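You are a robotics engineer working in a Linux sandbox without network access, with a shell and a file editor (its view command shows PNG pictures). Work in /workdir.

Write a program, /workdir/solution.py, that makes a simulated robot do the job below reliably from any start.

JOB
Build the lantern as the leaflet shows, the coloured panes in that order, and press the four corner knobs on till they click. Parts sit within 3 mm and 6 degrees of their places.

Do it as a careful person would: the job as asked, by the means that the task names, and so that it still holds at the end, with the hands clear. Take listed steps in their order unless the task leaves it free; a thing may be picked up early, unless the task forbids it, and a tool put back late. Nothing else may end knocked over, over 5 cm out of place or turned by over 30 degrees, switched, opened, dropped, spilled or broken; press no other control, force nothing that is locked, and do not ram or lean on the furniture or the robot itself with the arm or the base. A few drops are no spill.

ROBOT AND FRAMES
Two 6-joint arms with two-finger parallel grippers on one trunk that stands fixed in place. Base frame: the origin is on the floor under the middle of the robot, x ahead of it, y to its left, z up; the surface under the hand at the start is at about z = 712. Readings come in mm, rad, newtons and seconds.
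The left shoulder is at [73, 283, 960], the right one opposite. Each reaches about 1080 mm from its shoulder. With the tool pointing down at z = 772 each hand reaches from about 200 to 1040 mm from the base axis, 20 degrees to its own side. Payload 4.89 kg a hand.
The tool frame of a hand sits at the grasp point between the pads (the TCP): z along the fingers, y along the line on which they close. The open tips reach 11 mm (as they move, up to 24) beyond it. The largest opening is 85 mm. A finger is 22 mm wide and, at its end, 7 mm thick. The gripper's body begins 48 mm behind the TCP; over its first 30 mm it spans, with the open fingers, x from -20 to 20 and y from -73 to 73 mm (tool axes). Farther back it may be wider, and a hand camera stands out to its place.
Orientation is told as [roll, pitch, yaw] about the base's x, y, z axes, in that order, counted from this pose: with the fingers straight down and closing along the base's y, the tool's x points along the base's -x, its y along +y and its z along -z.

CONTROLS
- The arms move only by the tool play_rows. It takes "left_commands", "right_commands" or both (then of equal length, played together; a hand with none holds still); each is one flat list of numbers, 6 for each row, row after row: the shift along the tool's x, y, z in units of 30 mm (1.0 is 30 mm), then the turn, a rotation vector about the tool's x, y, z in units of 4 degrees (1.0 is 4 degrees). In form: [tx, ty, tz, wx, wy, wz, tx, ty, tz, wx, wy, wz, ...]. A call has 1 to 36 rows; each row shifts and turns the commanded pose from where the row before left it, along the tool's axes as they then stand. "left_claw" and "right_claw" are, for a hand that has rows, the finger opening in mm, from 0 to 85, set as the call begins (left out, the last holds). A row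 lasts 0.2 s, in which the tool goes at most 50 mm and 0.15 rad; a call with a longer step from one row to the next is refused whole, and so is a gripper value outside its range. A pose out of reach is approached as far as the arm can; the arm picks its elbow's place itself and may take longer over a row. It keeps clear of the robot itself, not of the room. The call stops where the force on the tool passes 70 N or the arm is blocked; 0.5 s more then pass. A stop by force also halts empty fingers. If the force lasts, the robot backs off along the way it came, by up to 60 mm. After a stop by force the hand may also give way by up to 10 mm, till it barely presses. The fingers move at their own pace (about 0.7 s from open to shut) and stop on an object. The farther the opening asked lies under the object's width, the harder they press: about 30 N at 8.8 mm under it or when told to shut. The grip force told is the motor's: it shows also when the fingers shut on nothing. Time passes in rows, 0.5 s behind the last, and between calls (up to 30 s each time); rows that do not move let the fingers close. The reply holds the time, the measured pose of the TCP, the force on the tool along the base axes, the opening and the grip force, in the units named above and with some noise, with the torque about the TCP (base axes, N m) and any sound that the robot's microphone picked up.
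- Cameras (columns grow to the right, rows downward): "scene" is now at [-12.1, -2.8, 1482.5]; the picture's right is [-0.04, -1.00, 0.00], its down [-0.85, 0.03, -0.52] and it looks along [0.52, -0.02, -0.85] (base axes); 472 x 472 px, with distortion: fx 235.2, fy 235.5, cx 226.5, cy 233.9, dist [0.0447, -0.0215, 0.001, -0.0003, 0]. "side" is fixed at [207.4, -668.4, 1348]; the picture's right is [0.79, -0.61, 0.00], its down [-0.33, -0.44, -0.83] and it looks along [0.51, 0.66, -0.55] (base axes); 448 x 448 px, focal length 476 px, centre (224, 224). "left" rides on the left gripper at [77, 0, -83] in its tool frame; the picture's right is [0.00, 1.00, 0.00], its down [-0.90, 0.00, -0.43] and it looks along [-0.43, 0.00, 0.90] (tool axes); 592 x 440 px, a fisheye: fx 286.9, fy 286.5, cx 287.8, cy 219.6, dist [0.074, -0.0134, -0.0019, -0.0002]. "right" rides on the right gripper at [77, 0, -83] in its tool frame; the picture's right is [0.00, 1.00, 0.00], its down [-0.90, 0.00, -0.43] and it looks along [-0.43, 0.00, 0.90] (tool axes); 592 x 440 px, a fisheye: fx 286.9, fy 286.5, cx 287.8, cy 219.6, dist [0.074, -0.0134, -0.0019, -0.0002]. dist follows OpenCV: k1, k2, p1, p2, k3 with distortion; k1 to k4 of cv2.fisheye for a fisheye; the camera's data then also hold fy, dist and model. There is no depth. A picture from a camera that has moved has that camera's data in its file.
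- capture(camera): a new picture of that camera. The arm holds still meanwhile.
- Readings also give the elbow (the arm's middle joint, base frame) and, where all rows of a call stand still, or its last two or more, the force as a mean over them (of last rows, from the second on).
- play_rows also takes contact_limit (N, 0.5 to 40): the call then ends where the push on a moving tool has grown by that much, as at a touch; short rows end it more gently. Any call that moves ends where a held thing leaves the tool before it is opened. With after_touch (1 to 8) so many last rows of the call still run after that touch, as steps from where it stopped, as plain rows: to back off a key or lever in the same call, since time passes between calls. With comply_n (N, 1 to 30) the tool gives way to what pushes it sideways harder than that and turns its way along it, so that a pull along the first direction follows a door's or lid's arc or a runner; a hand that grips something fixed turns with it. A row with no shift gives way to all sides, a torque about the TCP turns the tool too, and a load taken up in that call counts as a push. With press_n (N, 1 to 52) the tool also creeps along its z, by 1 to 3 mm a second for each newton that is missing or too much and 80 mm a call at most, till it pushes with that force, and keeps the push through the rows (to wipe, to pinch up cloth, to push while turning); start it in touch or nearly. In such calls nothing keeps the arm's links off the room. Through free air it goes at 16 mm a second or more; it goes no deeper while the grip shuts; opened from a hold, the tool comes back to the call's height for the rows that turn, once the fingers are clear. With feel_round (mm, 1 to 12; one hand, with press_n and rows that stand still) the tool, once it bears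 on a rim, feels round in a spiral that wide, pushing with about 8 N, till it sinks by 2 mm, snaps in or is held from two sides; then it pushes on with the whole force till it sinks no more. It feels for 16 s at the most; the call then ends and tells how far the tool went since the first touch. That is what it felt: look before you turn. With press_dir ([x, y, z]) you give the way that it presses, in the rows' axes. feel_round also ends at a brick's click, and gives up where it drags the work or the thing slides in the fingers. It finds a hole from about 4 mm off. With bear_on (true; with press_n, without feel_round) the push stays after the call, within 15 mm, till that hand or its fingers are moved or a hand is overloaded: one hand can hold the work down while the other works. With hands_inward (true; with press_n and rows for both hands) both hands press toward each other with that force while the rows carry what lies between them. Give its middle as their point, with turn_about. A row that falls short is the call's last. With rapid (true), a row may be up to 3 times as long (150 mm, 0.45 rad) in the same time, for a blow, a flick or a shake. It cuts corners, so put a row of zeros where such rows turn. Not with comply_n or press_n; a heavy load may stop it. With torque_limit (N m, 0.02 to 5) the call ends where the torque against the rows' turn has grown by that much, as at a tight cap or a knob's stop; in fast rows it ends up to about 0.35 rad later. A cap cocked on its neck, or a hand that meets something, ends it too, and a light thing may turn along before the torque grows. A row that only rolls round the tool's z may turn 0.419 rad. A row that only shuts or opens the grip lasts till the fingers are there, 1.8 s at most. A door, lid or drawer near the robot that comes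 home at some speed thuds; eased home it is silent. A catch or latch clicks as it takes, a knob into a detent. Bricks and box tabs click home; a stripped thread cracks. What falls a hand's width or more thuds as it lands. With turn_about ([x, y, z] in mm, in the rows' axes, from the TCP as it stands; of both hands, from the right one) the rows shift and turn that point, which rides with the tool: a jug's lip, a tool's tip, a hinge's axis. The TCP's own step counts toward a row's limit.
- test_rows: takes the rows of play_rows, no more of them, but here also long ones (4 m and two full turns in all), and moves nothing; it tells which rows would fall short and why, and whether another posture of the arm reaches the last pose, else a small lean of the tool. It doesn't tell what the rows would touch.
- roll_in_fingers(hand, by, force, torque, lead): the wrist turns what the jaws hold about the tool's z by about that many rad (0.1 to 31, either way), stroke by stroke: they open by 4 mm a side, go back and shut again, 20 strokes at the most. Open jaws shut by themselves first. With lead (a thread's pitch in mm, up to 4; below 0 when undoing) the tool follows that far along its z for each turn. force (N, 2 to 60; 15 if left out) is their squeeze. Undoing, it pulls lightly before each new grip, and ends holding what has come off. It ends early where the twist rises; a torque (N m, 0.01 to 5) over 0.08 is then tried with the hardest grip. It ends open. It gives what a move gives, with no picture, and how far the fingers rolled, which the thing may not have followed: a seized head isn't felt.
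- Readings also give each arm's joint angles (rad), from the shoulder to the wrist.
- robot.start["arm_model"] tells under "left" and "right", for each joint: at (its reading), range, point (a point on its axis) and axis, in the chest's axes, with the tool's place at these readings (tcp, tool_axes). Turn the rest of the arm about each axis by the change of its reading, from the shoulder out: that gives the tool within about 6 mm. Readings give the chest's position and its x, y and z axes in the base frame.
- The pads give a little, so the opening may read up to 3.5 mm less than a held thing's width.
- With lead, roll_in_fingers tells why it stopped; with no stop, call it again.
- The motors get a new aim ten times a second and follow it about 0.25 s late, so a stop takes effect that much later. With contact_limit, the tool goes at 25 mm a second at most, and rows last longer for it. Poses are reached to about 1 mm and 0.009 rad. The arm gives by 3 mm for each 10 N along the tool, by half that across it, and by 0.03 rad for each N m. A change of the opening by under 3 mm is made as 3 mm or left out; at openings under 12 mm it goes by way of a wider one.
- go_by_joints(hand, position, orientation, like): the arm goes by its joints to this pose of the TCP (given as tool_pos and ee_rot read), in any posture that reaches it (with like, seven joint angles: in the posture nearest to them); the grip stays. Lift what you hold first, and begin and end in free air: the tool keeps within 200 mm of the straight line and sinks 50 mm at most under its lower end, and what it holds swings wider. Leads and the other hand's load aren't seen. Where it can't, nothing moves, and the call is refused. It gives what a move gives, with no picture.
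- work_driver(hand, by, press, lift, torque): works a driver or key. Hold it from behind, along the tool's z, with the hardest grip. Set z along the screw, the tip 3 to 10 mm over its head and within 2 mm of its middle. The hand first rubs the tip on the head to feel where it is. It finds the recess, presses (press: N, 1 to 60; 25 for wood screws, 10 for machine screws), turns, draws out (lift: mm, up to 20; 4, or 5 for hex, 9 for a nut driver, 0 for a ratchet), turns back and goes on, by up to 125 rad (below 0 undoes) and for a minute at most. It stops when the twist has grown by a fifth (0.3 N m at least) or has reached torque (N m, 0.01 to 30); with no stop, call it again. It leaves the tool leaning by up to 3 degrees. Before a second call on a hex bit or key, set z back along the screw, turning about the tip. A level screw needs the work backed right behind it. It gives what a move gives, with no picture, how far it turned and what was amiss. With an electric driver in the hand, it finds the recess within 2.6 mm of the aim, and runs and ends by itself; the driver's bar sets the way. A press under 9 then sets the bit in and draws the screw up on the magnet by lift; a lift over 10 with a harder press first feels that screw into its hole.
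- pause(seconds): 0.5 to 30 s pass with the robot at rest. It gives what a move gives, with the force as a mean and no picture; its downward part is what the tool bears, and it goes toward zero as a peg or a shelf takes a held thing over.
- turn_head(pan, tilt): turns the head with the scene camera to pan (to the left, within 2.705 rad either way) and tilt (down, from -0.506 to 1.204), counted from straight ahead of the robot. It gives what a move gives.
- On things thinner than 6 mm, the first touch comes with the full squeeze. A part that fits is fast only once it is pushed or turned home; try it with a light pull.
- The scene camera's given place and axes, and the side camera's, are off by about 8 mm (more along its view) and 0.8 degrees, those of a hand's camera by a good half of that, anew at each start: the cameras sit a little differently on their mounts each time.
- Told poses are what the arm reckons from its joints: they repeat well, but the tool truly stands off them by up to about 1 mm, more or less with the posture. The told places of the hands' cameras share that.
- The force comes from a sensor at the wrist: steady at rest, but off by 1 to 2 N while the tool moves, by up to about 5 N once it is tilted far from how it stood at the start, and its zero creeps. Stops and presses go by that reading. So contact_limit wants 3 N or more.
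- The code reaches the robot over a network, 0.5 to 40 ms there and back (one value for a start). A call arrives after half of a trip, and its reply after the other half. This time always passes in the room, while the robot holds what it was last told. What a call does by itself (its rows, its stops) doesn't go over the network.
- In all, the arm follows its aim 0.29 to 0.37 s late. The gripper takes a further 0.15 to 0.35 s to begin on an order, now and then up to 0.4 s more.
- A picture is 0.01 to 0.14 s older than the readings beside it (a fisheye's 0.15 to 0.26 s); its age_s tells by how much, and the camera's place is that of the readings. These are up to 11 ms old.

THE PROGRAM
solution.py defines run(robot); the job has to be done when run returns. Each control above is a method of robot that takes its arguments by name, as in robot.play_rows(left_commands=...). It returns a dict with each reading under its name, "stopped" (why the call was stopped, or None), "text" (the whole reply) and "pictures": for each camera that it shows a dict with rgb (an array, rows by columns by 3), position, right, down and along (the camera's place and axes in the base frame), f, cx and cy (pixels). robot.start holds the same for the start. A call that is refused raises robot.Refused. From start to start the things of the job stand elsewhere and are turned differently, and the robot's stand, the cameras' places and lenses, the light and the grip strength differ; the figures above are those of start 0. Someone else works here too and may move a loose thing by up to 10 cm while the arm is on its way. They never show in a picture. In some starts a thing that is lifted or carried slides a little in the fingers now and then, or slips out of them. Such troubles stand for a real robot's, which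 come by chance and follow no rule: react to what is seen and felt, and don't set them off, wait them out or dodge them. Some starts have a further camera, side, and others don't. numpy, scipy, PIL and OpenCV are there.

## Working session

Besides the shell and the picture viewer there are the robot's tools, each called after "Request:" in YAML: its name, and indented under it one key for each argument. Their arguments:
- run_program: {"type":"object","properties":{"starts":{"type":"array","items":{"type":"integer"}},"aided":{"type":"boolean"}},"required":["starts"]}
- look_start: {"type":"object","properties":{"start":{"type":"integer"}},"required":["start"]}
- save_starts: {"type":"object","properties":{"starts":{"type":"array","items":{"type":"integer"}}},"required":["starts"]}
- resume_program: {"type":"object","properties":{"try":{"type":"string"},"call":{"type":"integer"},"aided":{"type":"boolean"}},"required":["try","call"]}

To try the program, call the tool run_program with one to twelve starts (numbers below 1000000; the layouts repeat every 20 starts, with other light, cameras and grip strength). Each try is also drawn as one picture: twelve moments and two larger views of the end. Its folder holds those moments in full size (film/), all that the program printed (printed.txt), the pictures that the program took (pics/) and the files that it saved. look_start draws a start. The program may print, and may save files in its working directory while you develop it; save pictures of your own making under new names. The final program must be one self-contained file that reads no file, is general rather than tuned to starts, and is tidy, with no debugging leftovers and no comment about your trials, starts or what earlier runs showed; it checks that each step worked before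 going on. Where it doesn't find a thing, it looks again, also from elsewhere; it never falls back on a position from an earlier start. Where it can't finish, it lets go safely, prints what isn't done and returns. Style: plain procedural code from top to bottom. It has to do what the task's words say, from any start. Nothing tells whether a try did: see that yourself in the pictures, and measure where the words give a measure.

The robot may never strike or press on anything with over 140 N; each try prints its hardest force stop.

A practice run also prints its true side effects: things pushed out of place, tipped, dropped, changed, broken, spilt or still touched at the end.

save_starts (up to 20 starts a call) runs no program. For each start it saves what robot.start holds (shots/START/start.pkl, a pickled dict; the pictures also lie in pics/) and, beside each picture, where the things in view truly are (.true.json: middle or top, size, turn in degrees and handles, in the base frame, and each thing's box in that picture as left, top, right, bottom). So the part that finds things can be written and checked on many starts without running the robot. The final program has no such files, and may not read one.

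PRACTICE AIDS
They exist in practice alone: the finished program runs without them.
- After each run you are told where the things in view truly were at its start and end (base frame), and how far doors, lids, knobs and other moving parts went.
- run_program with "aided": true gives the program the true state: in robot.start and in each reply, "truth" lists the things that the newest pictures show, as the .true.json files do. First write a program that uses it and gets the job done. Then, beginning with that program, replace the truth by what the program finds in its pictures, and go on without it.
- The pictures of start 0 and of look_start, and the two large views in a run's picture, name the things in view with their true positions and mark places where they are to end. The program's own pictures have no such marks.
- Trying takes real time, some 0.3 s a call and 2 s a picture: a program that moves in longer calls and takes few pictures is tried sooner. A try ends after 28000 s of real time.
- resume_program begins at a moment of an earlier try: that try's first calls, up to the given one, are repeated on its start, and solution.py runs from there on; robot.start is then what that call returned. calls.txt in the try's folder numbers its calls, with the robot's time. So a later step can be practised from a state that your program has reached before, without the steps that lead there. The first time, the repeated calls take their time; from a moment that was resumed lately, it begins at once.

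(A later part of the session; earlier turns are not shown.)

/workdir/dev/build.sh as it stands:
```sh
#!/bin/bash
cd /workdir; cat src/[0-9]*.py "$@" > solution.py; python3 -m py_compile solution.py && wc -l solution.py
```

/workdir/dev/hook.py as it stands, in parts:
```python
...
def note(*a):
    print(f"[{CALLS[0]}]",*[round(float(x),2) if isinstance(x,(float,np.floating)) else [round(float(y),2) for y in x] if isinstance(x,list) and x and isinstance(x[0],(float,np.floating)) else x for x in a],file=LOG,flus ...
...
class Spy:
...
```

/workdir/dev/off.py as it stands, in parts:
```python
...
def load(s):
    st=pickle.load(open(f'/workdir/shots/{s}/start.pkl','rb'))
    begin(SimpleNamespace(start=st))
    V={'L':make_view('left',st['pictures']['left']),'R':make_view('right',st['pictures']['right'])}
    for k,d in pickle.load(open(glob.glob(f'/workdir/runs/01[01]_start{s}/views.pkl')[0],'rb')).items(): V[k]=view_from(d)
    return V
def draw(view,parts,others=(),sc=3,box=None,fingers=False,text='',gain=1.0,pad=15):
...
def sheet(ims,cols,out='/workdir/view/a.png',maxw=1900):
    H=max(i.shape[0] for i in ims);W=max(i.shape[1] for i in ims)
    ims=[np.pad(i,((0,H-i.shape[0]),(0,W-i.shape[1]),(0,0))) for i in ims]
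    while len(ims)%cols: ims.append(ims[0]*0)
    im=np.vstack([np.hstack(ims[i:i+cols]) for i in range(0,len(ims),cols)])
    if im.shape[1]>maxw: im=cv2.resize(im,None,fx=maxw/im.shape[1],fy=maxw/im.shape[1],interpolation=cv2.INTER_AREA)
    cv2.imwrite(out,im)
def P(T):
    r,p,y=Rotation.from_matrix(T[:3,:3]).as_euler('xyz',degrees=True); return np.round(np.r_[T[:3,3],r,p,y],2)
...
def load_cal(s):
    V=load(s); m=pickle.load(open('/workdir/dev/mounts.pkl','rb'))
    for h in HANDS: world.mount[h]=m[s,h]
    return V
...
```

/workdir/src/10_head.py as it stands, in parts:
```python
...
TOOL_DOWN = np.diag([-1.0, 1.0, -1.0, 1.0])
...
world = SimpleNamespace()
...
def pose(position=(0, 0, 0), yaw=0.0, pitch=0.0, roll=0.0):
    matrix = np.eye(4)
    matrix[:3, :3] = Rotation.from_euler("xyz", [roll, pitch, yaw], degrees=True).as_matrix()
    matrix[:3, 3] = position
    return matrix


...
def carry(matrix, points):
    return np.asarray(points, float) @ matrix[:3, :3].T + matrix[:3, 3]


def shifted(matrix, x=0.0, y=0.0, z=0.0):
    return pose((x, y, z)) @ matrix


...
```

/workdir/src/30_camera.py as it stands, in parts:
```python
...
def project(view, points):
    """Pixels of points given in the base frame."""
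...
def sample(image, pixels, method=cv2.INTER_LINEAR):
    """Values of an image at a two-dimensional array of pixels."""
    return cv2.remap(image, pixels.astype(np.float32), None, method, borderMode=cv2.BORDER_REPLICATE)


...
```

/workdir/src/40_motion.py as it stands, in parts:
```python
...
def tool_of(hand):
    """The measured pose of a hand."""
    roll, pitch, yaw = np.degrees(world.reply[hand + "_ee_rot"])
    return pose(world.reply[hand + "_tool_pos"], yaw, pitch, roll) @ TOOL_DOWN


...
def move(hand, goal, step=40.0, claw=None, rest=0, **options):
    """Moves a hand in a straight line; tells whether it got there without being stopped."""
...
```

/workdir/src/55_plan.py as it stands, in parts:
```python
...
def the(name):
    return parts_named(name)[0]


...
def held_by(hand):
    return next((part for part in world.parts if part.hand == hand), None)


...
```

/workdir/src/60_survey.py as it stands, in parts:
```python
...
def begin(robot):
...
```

```bash
cd /workdir; cat dev/off.py; ls runs/013_start0 | head -60; cat runs/013_start0/log.txt | tail -150 | cut -c1-200
```

```text
import glob,pickle,json,os,sys,time
for _f in sorted(glob.glob('/workdir/src/[0-9]*.py')): exec(compile(open(_f).read(),_f,'exec'))
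def note(*a): pass
def keep(*a): pass
np.set_printoptions(precision=2,suppress=True,linewidth=170)
STARTS=[0,3,5,6,10,11,13,18,19]
def truth(s):
    th={}
    for f in glob.glob(f'/workdir/shots/{s%20}/pics/*.true.json'):
        for t in json.load(open(f))['things']: th[(t['name'],tuple(t['centre']))]=t
    return list(th.values())
def true_of(s,name): return [t for t in truth(s) if name in t['name']]
def true_B(s):
    f=true_of(s,'frame')[0]['centre']; return np.array([f[0]+115,f[1]+170,734.])
def view_from(d):
    world.reply=dict(world.reply); world.reply[d['hand']+'_width']=d['width']
    return make_view(d['hand'],d['pic'])
def load(s):
    st=pickle.load(open(f'/workdir/shots/{s}/start.pkl','rb'))
    begin(SimpleNamespace(start=st))
    V={'L':make_view('left',st['pictures']['left']),'R':make_view('right',st['pictures']['right'])}
    for k,d in pickle.load(open(glob.glob(f'/workdir/runs/01[01]_start{s}/views.pkl')[0],'rb')).items(): V[k]=view_from(d)
    return V
def draw(view,parts,others=(),sc=3,box=None,fingers=False,text='',gain=1.0,pad=15):
    px=[project(view,carry(place_in(view,p),outline(view,p,others)[0])) for p in parts]
    allp=np.vstack(px) if px else np.zeros((0,2))
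    if box is None: box=[*(allp.min(0)-pad),*(allp.max(0)+pad)] if len(allp) else [0,0,592,440]
    x0,y0,x1,y1=[int(v) for v in np.clip(box,0,[592,440,592,440])]
    im=cv2.resize(np.clip(view.image[y0:y1,x0:x1,::-1]*gain,0,255).astype(np.uint8),None,fx=sc,fy=sc,interpolation=cv2.INTER_CUBIC)
    f=lambda p:tuple(np.round((p-(x0,y0)+.5)*sc-.5).astype(int).tolist())
    for q,c in zip(px,itertools.cycle([(0,255,0),(255,255,0),(255,0,255)])):
        for p in q: cv2.circle(im,f(p),0 if sc<4 else 1,c,-1)
    if fingers:
        for s_ in view.fingers:
            h=cv2.convexHull(project(view,carry(view.tool,s_.corners)).astype(np.float32))[:,0]
            cv2.polylines(im,[np.array([f(p) for p in h])],True,(0,0,255),1)
    im=np.ascontiguousarray(im[::-1,::-1]); cv2.putText(im,text,(3,14),0,.5,(0,255,255),1)
    return im
def sheet(ims,cols,out='/workdir/view/a.png',maxw=1900):
    H=max(i.shape[0] for i in ims);W=max(i.shape[1] for i in ims)
    ims=[np.pad(i,((0,H-i.shape[0]),(0,W-i.shape[1]),(0,0))) for i in ims]
    while len(ims)%cols: ims.append(ims[0]*0)
    im=np.vstack([np.hstack(ims[i:i+cols]) for i in range(0,len(ims),cols)])
    if im.shape[1]>maxw: im=cv2.resize(im,None,fx=maxw/im.shape[1],fy=maxw/im.shape[1],interpolation=cv2.INTER_AREA)
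    cv2.imwrite(out,im)
def P(T):
    r,p,y=Rotation.from_matrix(T[:3,:3]).as_euler('xyz',degrees=True); return np.round(np.r_[T[:3,3],r,p,y],2)
def D(a,b):
    s=step_between(a,b); return np.round(np.r_[s[:3],np.degrees(s[3:])],2)
def load_cal(s):
    V=load(s); m=pickle.load(open('/workdir/dev/mounts.pkl','rb'))
    for h in HANDS: world.mount[h]=m[s,h]
    return V
def old(f,hand,width=85.2):
    p=pickle.load(open('/workdir/runs/'+f+'.pkl','rb'))
    return view_from(dict(hand=hand,pic=p,width=width))
def hand_of(f):
    p=pickle.load(open('/workdir/runs/'+f+'.pkl','rb')); return 'left' if abs(p['cx']-287.8)<.05 and abs(p['f']-286.9)<.05 and abs(p['cy']-219.6)<.05 else '?'
calls.txt
film
film.png
k052_post_a.pkl
k054_post_b.pkl
k065_post_c.pkl
k082_post_a.pkl
k084_post_b.pkl
k092_post_c.pkl
k108_post_a.pkl
k110_post_b.pkl
k119_post_c.pkl
k138_post_a.pkl
k140_post_b.pkl
k211_post_c.pkl
k228_light_a.pkl
k230_light_b.pkl
k240_light_c.pkl
log.txt
pics
printed.txt
solution.py
state_light.pkl
state_posts.pkl
state_survey.pkl
[38]  loose post 0.69 [700.8 209.9 730.   -0.1  -0.2   0.2]
[38] grooves [ 0.24 -0.08  0.    0.12]
[38]  loose post 0.64 [775.8 209.7 730.    0.2  -0.2 -89.5]
[38] grooves [ 0.12  0.24 -0.08  0.  ]
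[38]  loose post 0.67 [775.8 209.6 730.1   0.1  -0.2 -89.7]
[38] grooves [ 0.24 -0.08  0.    0.04]
[38]  loose post 0.65 [775.7 280.  730.4   0.2  -0.1 -89.2]
[38] grooves [ 0.04  0.24 -0.08  0.  ]
[38]  loose post 0.69 [775.8 280.  730.3   0.3  -0.1 -89.2]
[38] take post left 0.7 [700.5 280.  811.    0.    0.   -0.2] -> [752.8  -2.7 815.    0.1  -0.1   0.1]
[41] grooves [0.12 0.   0.   0.  ]
[41]  loose post 0.72 [700.8 279.7 730.5  -0.2  -0.3   0.2]
[44] grooves [0.24 0.   0.   0.  ]
[44]  loose post 0.72 [700.8 279.7 730.3  -0.2  -0.1   0.1]
[45]   settle [ 0.01 -0.21 -0.39]
[47]  gripped 18.0 30.1 [-0.48  0.53  0.71] [ 0.2  -0.1   0.09 -0.17  0.11  0.23]
[52]  held post 0.82 [ 0.15 -0.26  0.84 -0.09  0.48 -0.32]
[52]  lantern [-0.02  0.14 -0.03 -0.    0.01 -0.02] [0.82]
[54]  held post 0.83 [-0.57 -0.28  1.48 -0.15  0.89 -0.55]
[54]  lantern [-0.11 -0.12  0.11 -0.01  0.    0.08] [0.83]
[55]   settle [-0.27 -0.67 -0.  ]
[56]   settle [-0.27 -0.41  0.09]
[57]   settle [-0.37  0.63  0.2 ]
[58]   settle [ 0.33 -0.41 -0.11]
[60]   probe [0. 0.] True [-0.13 -0.66 -2.89] [-0.3 -0.8  2.2] [-0.16 -0.12  0.15]
[62]  seated True [ 0.27 -0.23 -1.2   0.07 -0.12  0.16] [-0.5  0.3  3.1] None
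[65]  check 0.76 [-0.06 -0.41 -0.38 -0.2   0.05  0.55]
[65] take post left 2.4 [775.8 280.  811.2   0.    0.    0.8] -> [752.9 -97.7 814.9   0.1  -0.1   0.2]
[69] grooves [0.   0.12 0.   0.  ]
[69]  loose post 0.76 [775.9 279.6 729.7   0.1  -0.1 -88.8]
[72] grooves [0.   0.24 0.   0.  ]
[72]  loose post 0.7 [775.7 280.1 730.3   0.1   0.1 -88.4]
[73]   settle [-0.45 -1.03 -0.22]
[74]   settle [ 0.55  0.07 -0.12]
[75]   settle [-0.35  0.27 -0.12]
[77]  gripped 18.0 29.8 [-0.42  0.38  0.65] [ 0.35  0.36 -0.18  0.23  0.17  0.11]
[82]  held post 0.84 [-0.71 -0.23  1.49  0.19  1.08 -0.19]
[82]  lantern [ 0.03  0.13 -0.16 -0.05  0.    0.01] [0.8, 0.72]
[84]  held post 0.84 [-0.79 -0.22  1.55  0.14  1.06 -0.35]
[84]  lantern [-0.02 -0.05  0.18 -0.03  0.03 -0.01] [0.81, 0.7]
[85]   settle [-0.98 -1.16  0.71]
[86]   settle [-0.18 -0.06  0.61]
[87]   probe [0. 0.] True [-0.02  0.03 -4.61] [-0.5  1.1  0.5] [-0.03 -0.02  0.01]
[89]  seated True [ 0.24 -0.12 -1.21 -0.03 -0.13  0.01] [-0.7 -0.1  2.5] None
[92]  check 0.81 [-0.06 -0.23 -0.56 -0.16 -0.14  0.31]
[92] take post left 1.6 [700.8 209.9 810.9   0.    0.  -89.8] -> [657.7  -2.7 814.9  -0.   -0.1   0.2]
[96] grooves [ 0.    0.    0.   -0.08]
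[96]  loose post 0.58 [700.2 209.1 728.6   0.1   0.1  -0.6]
[99] grooves [ 0.    0.    0.   -0.16]
[99]  loose post 0.59 [700.1 209.2 729.2   0.1   0.2  -1.1]
[100]   settle [-0.87 -0.83 -0.43]
[101]   settle [ 0.23  0.37 -0.23]
[103]  gripped 18.0 29.7 [-0.57  0.47  1.09] [ 0.15  0.22  0.53  0.11 -0.23  0.1 ]
[108]  held post 0.75 [0.09 0.01 1.48 0.4  0.34 0.03]
[108]  lantern [ 0.01  0.06  0.04  0.05 -0.   -0.16] [0.79, 0.62, 0.7]
[110]  held post 0.74 [-0.25  0.03  1.82  0.41  0.53  0.04]
[110]  lantern [-0.07 -0.06  0.19  0.02  0.    0.04] [0.77, 0.6, 0.66]
[111]   settle [-1.35 -1.13 -0.04]
[112]   settle [ 0.45 -0.13 -0.04]
[113]   settle [ 0.15 -0.13 -0.04]
[114]   probe [0. 0.] True [-0.05 -0.53 -2.76] [-0.4 -0.6  2.1] [ 0.07 -0.11 -0.03]
[116]  seated True [-0.61 -0.25 -0.96  0.07 -0.05  0.03] [-0.2 -0.1  3.9] None
[119]  check 0.68 [-0.34 -0.81  0.22 -0.26  0.15  0.42]
[119] take post left 1.0 [775.8 209.6 811.    0.    0.    0.3] -> [657.8 -97.7 815.1   0.1   0.1 -90. ]
[123] grooves [0.   0.12 0.   0.  ]
[123]  loose post 0.71 [775.6 209.7 729.7   0.   -0.1 -90.3]
[126] grooves [0.   0.24 0.   0.  ]
[126]  loose post 0.7 [775.5 209.6 730.   -0.   -0.1 -89.7]
[127]   settle [-0.5  -0.97  0.06]
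[128]   settle [-0.6  -0.17 -0.24]
[129]   settle [ 0.5   0.03 -0.14]
[130]   settle [ 0.5   0.03 -0.14]
[133]  gripped 18.0 29.7 [-0.69  0.62  1.13] [ 0.41  0.02 -0.06  0.11  0.17 -0.05]
[138]  held post 0.62 [-1.68 -0.08  1.78  0.01 -0.4   0.  ]
[138]  lantern [ 0.08 -0.17 -0.44 -0.02  0.11 -0.13] [0.77, 0.85, 0.67, 0.76]
[140]  held post 0.63 [-1.37 -0.15  1.48 -0.11 -0.34 -0.07]
[140]  lantern [-0.01 -0.14 -0.24 -0.04  0.1   0.05] [0.73, 0.85, 0.6, 0.74]
[141]   settle [-0.71 -1.64  0.18]
[142]   settle [-0.41  0.26  0.58]
[143]   settle [0.39 0.36 0.28]
[144]   settle [-0.71 -0.64  0.28]
[146]   probe [0. 0.] False [-0.39 -0.46 -1.18] [-0.4  1.   0.6] [-0.07  0.15 -0.07]
[148]   settle [-0.51 -0.44 -0.02]
[149]   settle [-0.31 -0.34  0.18]
[150]   settle [ 0.79 -0.24  0.18]
[151]   settle [-0.11  0.76  0.18]
[153]   probe [0.1 0.2] False [ 0.51  0.24 -1.18] [-0.6  0.5  1.2] [-0.07  0.15 -0.07]
[155]   settle [ 0.49 -0.24 -0.22]
[156]   settle [ 0.29 -0.34 -0.02]
[157]   settle [-0.81 -0.14 -0.12]
[158]   settle [ 0.19 -0.24  0.08]
[159]   probe [-0.2  0.2] False [-0.29  0.34 -1.48] [-0.2  0.5  0.8] [-0.07  0.15 -0.07]
[161]   settle [ 0.19  0.16 -0.12]
[162]   probe [ 0.3 -0.4] False [ 0.51 -0.46 -1.18] [-0.5  0.4  0.5] [-0.07  0.15 -0.07]
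[164]   settle [-0.81 -0.34  0.38]
[165]   settle [ 0.19 -0.44  0.38]
[166]   settle [0.49 0.76 0.38]
[167]   settle [ 0.29 -0.34 -0.32]
[169]   probe [-0.2  0.1] False [ 0.71  0.14 -1.18] [-0.6  0.8  0.2] [-0.07  0.15 -0.07]
[171]   settle [ 0.29 -0.14 -0.02]
[172]   probe [-0.3  0.1] False [-0.59 -0.06 -1.38] [-0.7  0.5  1. ] [-0.07  0.15 -0.07]
[174]   settle [-0.31 -0.34  0.18]
[175]   settle [-0.21 -0.14 -0.02]
[176]   probe [0.  0.8] False [ 0.31  0.74 -1.48] [-0.8  0.2  0.8] [-0.07  0.15 -0.07]
[178]   settle [-0.01 -0.54  0.18]
[179]   settle [-0.01  0.66  0.38]
[180]   settle [-0.11 -0.24 -0.82]
[181]   probe [ 0.1 -0.6] False [ 0.11 -0.26 -1.08] [-0.6 -0.1  1.1] [-0.07  0.15 -0.07]
[183]   settle [ 0.39 -0.24  0.18]
[184]   settle [-0.41 -0.24  0.28]
[185]   settle [-0.41 -0.24  0.28]
[186]   settle [ 0.49 -0.34  0.18]
[188]   probe [-0.5  0.7] False [-0.29 -0.36 -1.38] [-0.9  0.6  1.4] [-0.07  0.15 -0.07]
[190]   settle [-0.41 -0.44 -0.02]
[191]   settle [ 0.49 -0.64  0.18]
[192]   settle [-0.41  0.66  0.28]
[193]   settle [ 0.69 -0.44  0.28]
[195]   probe [-0.5  0.8] False [ 0.11  0.54 -1.38] [-0.6 -0.1  1.1] [-0.07  0.15 -0.07]
[197]   settle [-0.61  0.26  0.18]
[198]   settle [ 0.39 -0.74  0.38]
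[199]   settle [0.49 0.16 0.08]
[200]   settle [-0.51  0.26  0.38]
[202]   probe [-0.7  0.7] False [-0.79  0.84 -1.28] [-0.5  0.4  0.9] [-0.07  0.15 -0.07]
[204]   settle [-0.21 -0.84  0.28]
[205]   settle [0.09 0.26 0.48]
[206]   probe [ 0.1 -1.1] True [ 0.21 -2.02 -2.67] [-0.3  0.   2.7] [ 0.05  0.15 -0.07]
[208]  seated True [-0.11  2.07 -1.07  0.22  0.14 -0.07] [-1.6 -1.2  3. ] None
[211]  check 0.56 [-0.1  -0.6   0.37  0.03  0.02  0.67]
[211] MARK posts t 290.7 cpu 19
[211] take light right 3.7 [517.3 -17.4 745.  -12.2 -10.   47.9] -> [705.5 -50.4 758.9  -0.    0.2  -0. ]
[216]  loose light 0.89 [526.  -17.5 717.   -0.8 -20.6   2.5]
[219]  loose light 0.87 [526.1 -17.5 716.8  -0.4 -20.5   1.2]
[220]   settle [0.75 0.19 2.37]
[221]   settle [-0.05 -0.41  2.47]
[223]  gripped 37.2 2.2 [-0.04 -0.52  1.24] [ 0.17 -0.72 -1.85 -0.01  0.05  0.04]
[228]  held light 0.72 [-1.01 -0.54 -1.53 -0.86  1.1   0.45]
[228]  lantern [ 0.07  0.22 -0.23 -0.03 -0.06 -0.  ] [0.55, 0.0, 0.69, 0.66, 0.0]
[230]  held light 0.71 [-0.96 -0.5  -1.56 -0.87  1.11  0.42]
[230]  lantern [ 0.3  -0.07 -0.32 -0.06 -0.15  0.08] [0.62, 0.0, 0.84, 0.8, 0.0]
[231]   settle [ 0.86 -0.68  2.02]
[232]   settle [0.06 0.52 2.12]
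[233]   settle [0.06 0.42 2.12]
[234]   settle [ 0.06 -0.58  2.42]
[236]   probe [0. 0.] False [ 0.14 -0.07 -3.72] [ 0.  -0.7  0.8] [-0.02  0.09  0.04]
[237]  seated False [ 0.15  0.05  0.28 -0.02  0.09  0.04] [ 0.  -0.9  0.8] None
[240]  check 0.86 [-0.49 -0.96 -0.49 -0.63  0.03  0.12]
[240] MARK light t 335.7 cpu 21
[240] take blue pane right 2.1 [ 708.  -355.9  796.2   -1.8    0.1   90.2] -> [705.7  -2.6 811.9  -0.1  -0.1   0. ]
[243]  loose blue pane 0.74 [ 710.4 -354.9  715.7   -2.     0.    89.7]
[246]  loose blue pane 0.0 [ 710.1 -354.9  716.3    0.2   -0.3   89.8]
```

```bash
cd /workdir; cat >> dev/off.py <<'E'
def kept(f):
    v,st=pickle.load(open(f if f.startswith('/') else glob.glob('/workdir/runs/'+f+'*')[0],'rb'))
    vars(world).update(st); v.image=v.rgb.astype(np.float32); return v
E
cat > dev/o7.py <<'E'
exec(open('/workdir/dev/off.py').read())
ims=[]
for f in ['013_start0/k054','013_start0/k110','013_start0/k140']:
    v=kept(f); p=held_by(v.hand)
    print(P(p.pose),P(v.tool@p.pose))
    ims.append(draw(v,[p,the('base')],world.parts,sc=4,box=[215,130,365,400],text=f))
sheet(ims,3)
E
python3 dev/o7.py
```

```text
[   0.61   -0.08   82.38 -179.84   -0.89  179.45] [753.79  -2.06 749.71   0.08   0.3    0.35]
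[   0.46   -0.51   82.73 -179.47   -0.41   90.04] [659.41  -2.24 750.06   0.02   0.29  90.04]
[  -1.82   -0.01   82.38 -179.66   -0.11  -90.07] [659.08 -96.08 749.78  -0.13  -0.08 179.86]
```

View /workdir/view/a.png

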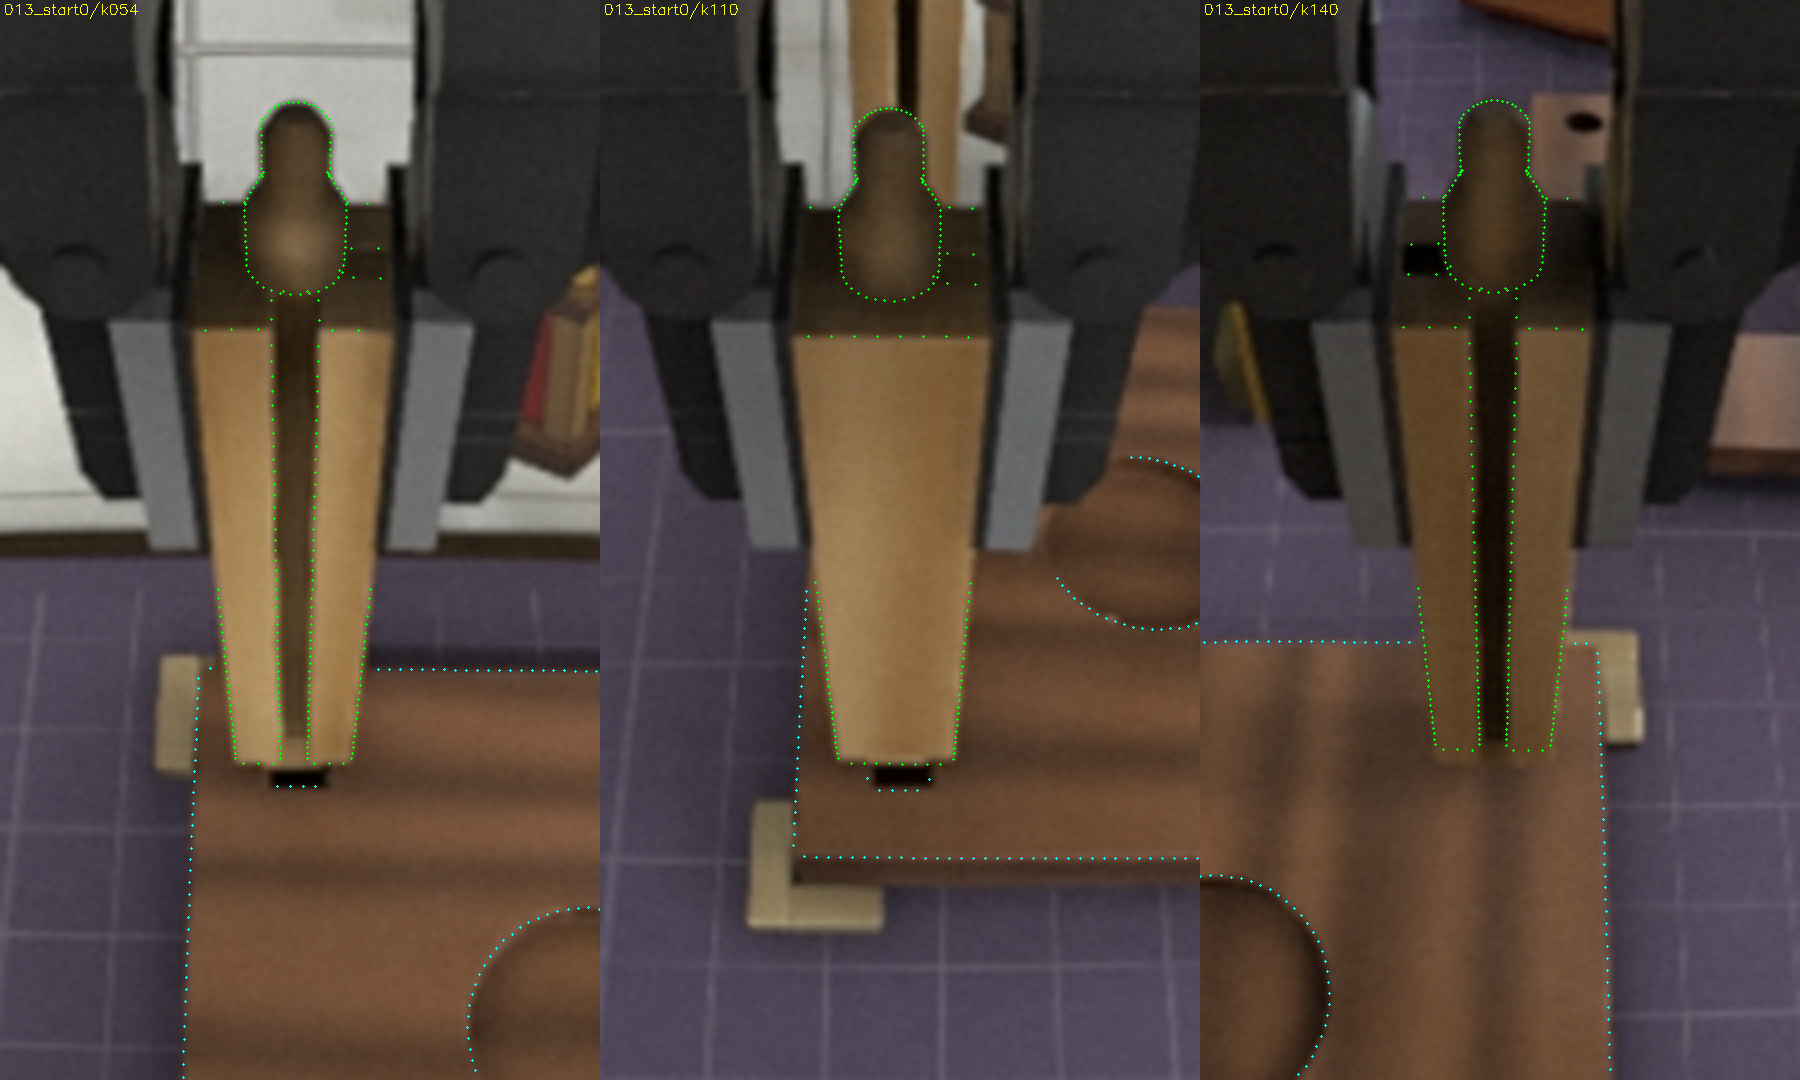

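```bash
cd /workdir; ls runs/013_start0/pics | tail -6; cat runs/013_start0/calls.txt | tail -8 | cut -c1-150; python3 - <<'E'
import cv2,glob,numpy as np
fs=sorted(glob.glob('/workdir/runs/013_start0/pics/*right.png'))[-2:]
ims=[cv2.resize(cv2.imread(f)[::-1,::-1][20:420,150:450],None,fx=2,fy=2,interpolation=cv2.INTER_CUBIC) for f in fs]
cv2.imwrite('/workdir/view/a.png',np.hstack(ims))
E
```

```text
276_right.json
276_right.png
280_right.json
280_right.png
283_right.json
283_right.png
240 335.7 s capture
241 337.4 s play_rows
242 340.9 s play_rows
243 340.9 s capture
244 341.9 s play_rows
245 345.0 s play_rows
246 345.0 s capture
247 346.7 s play_rows
```

View /workdir/view/a.png

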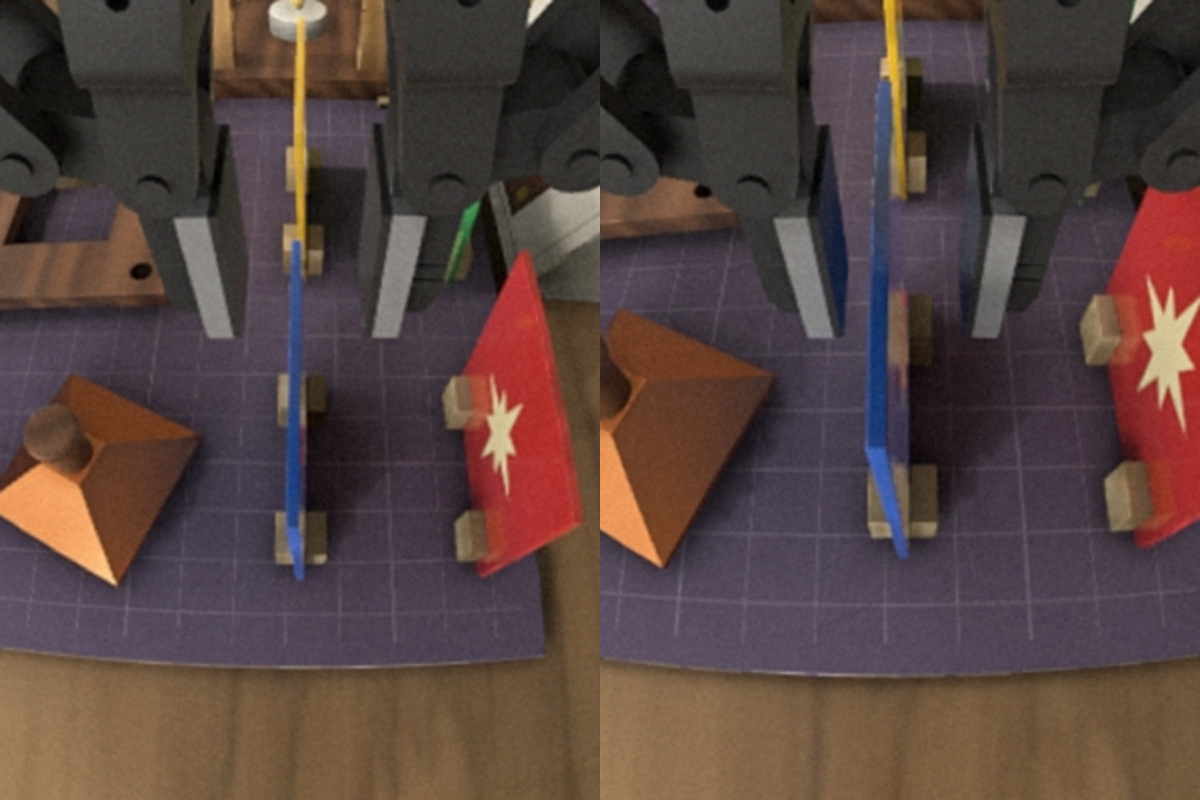

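```bash
cd /workdir; cat > dev/exp20.py <<'E'
def run(robot):
    robot=Spy(robot); begin(robot)
    h='left'; park_=pose((450,-500,1000))@TOOL_DOWN; move('right',park_)
    for yaw in (0,-63.3):
        T=pose((700,100,950),yaw)@TOOL_DOWN
        move(h,T,rest=1)
        def rep(tag): note(tag,np.round(tool_of(h)[:3,3]-T[:3,3],2),np.round(np.degrees(world.reply[h+'_ee_rot']),2))
        rep('start')
        for dx,dy in ((0,0),(1,0),(1,1),(0,1),(0,0),(-1,-1),(0,0),(0,0)):
            move(h,shifted(T,dx,dy,0),5); a=tool_of(h)[:3,3]-T[:3,3]-(dx,dy,0)
            move(h,shifted(T,dx,dy,-2),0.8,contact_limit=4); b=tool_of(h)[:3,3]-T[:3,3]-(dx,dy,-2)
            move(h,shifted(T,dx,dy,-5),0.8,contact_limit=4); c=tool_of(h)[:3,3]-T[:3,3]-(dx,dy,-5)
            move(h,shifted(T,dx,dy,-5),rest=4); d=tool_of(h)[:3,3]-T[:3,3]-(dx,dy,-5)
            move(h,shifted(T,dx,dy,0),5)
            note((dx,dy),a,b,c,d,np.round(np.degrees(world.reply[h+'_ee_rot']),2))
        for k in (0.2,0.4,0.6,0.8,1.0,0.4,0,-0.4,0):
            move(h,pose((700,100,950),yaw,pitch=k)@TOOL_DOWN); rep(f'pitch {k}')
    note(world.reply['text'])
E
cat dev/hook.py dev/exp20.py > /tmp/h.py; dev/build.sh /tmp/h.py
```

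```text
1244 solution.py
```

Request:
run_program:
  starts: [0]
  aided: true

```text
start 0: the program ran to its end; ended at 124 s after 101 calls; force stops 0; side effects: none; picture: runs/014_start0/film.png
truly, at the start (base frame, mm): grooved lantern post middle [775.0, 280.0, 778.0], turned -90.0 degrees; grooved lantern post middle [775.0, 210.0, 778.0], turned -90.0 degrees; grooved lantern post middle [700.0, 280.0, 778.0], turned 0.0 degrees; grooved lantern post middle [700.0, 210.0, 778.0], turned 0.0 degrees; red resin pane middle [779.0, -355.0, 763.0], turned -90.0 degrees; yellow resin pane middle [709.0, -220.0, 763.0], turned -90.0 degrees; green resin pane middle [779.0, -220.0, 763.0], turned -90.0 degrees; blue resin pane middle [709.0, -355.0, 763.0], turned -90.0 degrees; battery tea light middle [519.0, -17.0, 735.0], turned -168.0 degrees; lantern top frame middle [590.0, -220.0, 730.0], turned -90.0 degrees; copper lantern roof middle [627.0, -359.0, 744.0], turned -115.0 degrees; corner knob middle [707.0, 165.0, 728.0], turned 160.0 degrees; corner knob middle [570.0, 167.0, 728.0], turned -77.0 degrees; corner knob middle [817.0, 213.0, 722.0], turned -170.0 degrees; corner knob middle [565.0, 264.0, 728.0], turned -115.0 degrees; lantern base middle [705.0, -50.0, 726.0], turned -90.0 degrees
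truly, at the end (base frame, mm): grooved lantern post middle [775.0, 280.0, 778.0], turned -90.0 degrees; grooved lantern post middle [775.0, 210.0, 778.0], turned -90.0 degrees; grooved lantern post middle [700.0, 280.0, 778.0], turned 0.0 degrees; grooved lantern post middle [700.0, 210.0, 778.0], turned 0.0 degrees; red resin pane middle [779.0, -355.0, 763.0], turned -90.0 degrees; yellow resin pane middle [709.0, -220.0, 763.0], turned -90.0 degrees; green resin pane middle [779.0, -220.0, 763.0], turned -90.0 degrees; blue resin pane middle [709.0, -355.0, 763.0], turned -90.0 degrees; battery tea light middle [519.0, -17.0, 735.0], turned -168.0 degrees; lantern top frame middle [590.0, -220.0, 730.0], turned -90.0 degrees; copper lantern roof middle [627.0, -359.0, 744.0], turned -115.0 degrees; corner knob middle [707.0, 165.0, 728.0], turned 160.0 degrees; corner knob middle [570.0, 167.0, 728.0], turned -77.0 degrees; corner knob middle [817.0, 213.0, 722.0], turned -170.0 degrees; corner knob middle [565.0, 264.0, 728.0], turned -115.0 degrees; lantern base middle [705.0, -50.0, 726.0], turned -90.0 degrees
```

```bash
cd /workdir; cat runs/014_start0/log.txt | cut -c1-220 | head -60
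```

```text
[2] start [-0.5 -0.3 -0.7] [0. 0. 0.]
[7] (0, 0) [-0.5  0.  -0.7] [-0.4  0.  -0.2] [-0.5  0.2 -0.4] [-0.5  0.2 -0.3] [0. 0. 0.]
[12] (1, 0) [-0.5  0.1 -0.4] [-0.6 -0.1 -0.5] [-0.2 -0.1 -1.1] [-0.2 -0.1 -1.1] [0. 0. 0.]
[17] (1, 1) [-0.3  0.1 -1.1] [-0.1  0.  -0.9] [-0.1  0.1 -1.5] [-0.1  0.1 -1.5] [0. 0. 0.]
[22] (0, 1) [ 0.   0.1 -1.1] [-0.2 -0.1 -1.3] [-0.1  0.2 -1.2] [-0.1  0.2 -1.2] [0. 0. 0.]
[27] (0, 0) [-0.1  0.1 -1.3] [ 0.   0.2 -1.3] [ 0.   0.1 -1.6] [ 0.1  0.1 -1.6] [0. 0. 0.]
[32] (-1, -1) [ 0.1  0.2 -2. ] [ 0.2  0.1 -1.4] [ 0.   0.1 -2.5] [ 0.   0.1 -2.5] [0. 0. 0.]
[37] (0, 0) [-0.1 -0.1 -2.3] [ 0.  -0.3 -2.1] [-0.1 -0.3 -2.1] [-0.1 -0.3 -2.1] [0. 0. 0.]
[42] (0, 0) [-0.2 -0.3 -2.6] [-0.1  0.  -2.3] [-0.2 -0.1 -2.4] [-0.2 -0.1 -2.3] [0. 0. 0.]
[43] pitch 0.2 [-0.1  0.  -3.1] [0. 0. 0.]
[44] pitch 0.4 [-0.1  0.1 -3.2] [0.   0.52 0.  ]
[45] pitch 0.6 [ 0.   0.1 -3.1] [0.   0.52 0.  ]
[46] pitch 0.8 [ 0.   0.1 -3.1] [0.   0.52 0.  ]
[47] pitch 1.0 [ 0.1  0.1 -3. ] [0.   1.03 0.  ]
[48] pitch 0.4 [-0.1  0.1 -3.1] [0.   0.52 0.  ]
[49] pitch 0 [-0.1  0.1 -3. ] [0. 0. 0.]
[50] pitch -0.4 [-0.3  0.1 -3.1] [ 0.   -0.52  0.  ]
[51] pitch 0 [-0.1  0.1 -3. ] [0. 0. 0.]
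[52] start [-0.1  0.1 -2.9] [ -0.11   0.   -63.31]
[57] (0, 0) [-0.1  0.1 -2.9] [ 0.1 -0.1 -2.5] [ 0.1  0.  -3.2] [ 0.1  0.  -3.1] [ -0.11   0.   -63.31]
[62] (1, 0) [-0.4 -0.1 -2.7] [ 0.2 -0.1 -2.7] [ 0.   0.  -3.4] [ 0.   0.  -3.4] [ -0.11   0.   -63.31]
[67] (1, 1) [ 0.1 -0.1 -3. ] [-0.2  0.  -3.5] [ 0.1  0.  -3.5] [ 0.1  0.  -3.4] [  0.     0.   -63.31]
[72] (0, 1) [ 0.2  0.1 -3.8] [-0.3  0.3 -3.6] [-0.4  0.2 -3.4] [-0.3  0.2 -3.3] [  0.     0.   -63.31]
[77] (0, 0) [-0.3 -0.4 -0.2] [-0.2 -0.8  0.2] [-0.2 -0.2  0. ] [-0.2 -0.2  0. ] [ -0.11   0.   -63.31]
[82] (-1, -1) [ 0.  -0.4 -0.3] [ 0.1 -0.1 -0.1] [ 0.2 -0.3 -0.5] [ 0.2 -0.3 -0.5] [ -0.11   0.   -63.31]
[87] (0, 0) [ 0.4 -0.1 -0.4] [ 0.3 -0.3 -0.5] [ 0.3 -0.1 -0.5] [ 0.3 -0.1 -0.5] [ -0.11   0.   -63.31]
[92] (0, 0) [ 0.3  0.  -1. ] [ 0.5  0.  -0.4] [ 0.4 -0.2 -1.6] [ 0.4 -0.2 -1.5] [ -0.11   0.   -63.31]
[93] pitch 0.2 [-0.7 -0.1 -1.3] [ -0.11   0.   -63.31]
[94] pitch 0.4 [-0.8 -0.2 -1.3] [  0.23   0.4  -63.31]
[95] pitch 0.6 [-0.7 -0.2 -1.3] [  0.23   0.4  -63.31]
[96] pitch 0.8 [-0.7 -0.3 -1.2] [  0.     1.03 -63.31]
[97] pitch 1.0 [-0.6 -0.2 -1.1] [  0.11   0.92 -63.31]
[98] pitch 0.4 [-0.7 -0.2 -1.2] [ -0.23   0.4  -63.31]
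[99] pitch 0 [ 0.4 -0.1 -1.1] [  0.29   0.23 -63.31]
[100] pitch -0.4 [ 0.2 -0.2 -1.1] [  0.    -0.29 -63.31]
[101] pitch 0 [ 0.2 -0.2 -1.2] [  0.    -0.29 -63.31]
[101] t: 124.4
left_tool_pos: [700.2, 99.8, 948.8]
left_ee_rot: [0.0, -0.005, -1.105]
left_ft_force: [-1.3, 0.2, 0.4]
left_ft_torque: [-0.02, -0.16, 0.01]
left_width: 85.2
left_finger_force: 0.1
left_joint angles: [0.274, 0.574, 0.0, 1.323, 1.902, 1.567, -0.831]
left_elbow: [281.1, 351.3, 1317.0]
right_tool_pos: [449.8, -500.2, 1000.3]
right_ee_rot: [0.0, 0.0, 0.0]
right_ft_force: [0.9, 0.2, 0.5]
right_ft_torque: [-0.01, 0.15, -0.01]
right_width: 85.2
right_finger_force: 0.1
right_joint angles: [-0.546, -0.223, 0.0, 2.138, 1.915, 1.571, -0.546]
right_elbow: [-17.1, -364.9, 1373.9]
left joints allow a turn about the tool's z of: [2.094, -3.84]
chest position: [-0.1, -0.1, 959.9]
chest axes: [[1.0, 0.0, 0.0], [0.0, 1.0, 0.0], [0.0, 0.0, 1.0]]
head pan, tilt: [-0.037, 1.019]
```

```bash
cd /workdir
cat > dev/o8.py <<'E'
exec(open('/workdir/dev/off.py').read())
ims=[]
def rect(view,x=11,ys=(30,70),zs=(-40,20),sc=12,side=1):
    Y,Z=np.meshgrid(np.arange(*ys,1/sc),np.arange(*zs,1/sc))
    pts=np.dstack([np.full_like(Y,x),side*Y,Z])
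    im=sample(view.image,project(view,carry(view.tool,pts)),cv2.INTER_CUBIC)
    im=np.ascontiguousarray(np.clip(im[...,::-1]*1.5,0,255).astype(np.uint8))
    for y in range(ys[0],ys[1],5): cv2.line(im,((y-ys[0])*sc,0),((y-ys[0])*sc,12),(0,255,255),1); cv2.putText(im,str(y),((y-ys[0])*sc,26),0,.4,(0,255,255))
    for z in range(zs[0],zs[1],5): cv2.line(im,(0,(z-zs[0])*sc),(12,(z-zs[0])*sc),(0,255,255),1); cv2.putText(im,str(z),(14,(z-zs[0])*sc+4),0,.4,(0,255,255))
    return im
for s in (0,5,10):
    V=load_cal(s)
    for k in ('left0','right0'):
        ims.append(rect(V[k],ys=(35,60)))
sheet(ims,6)
E
python3 dev/o8.py
```

```text
(no output)
```

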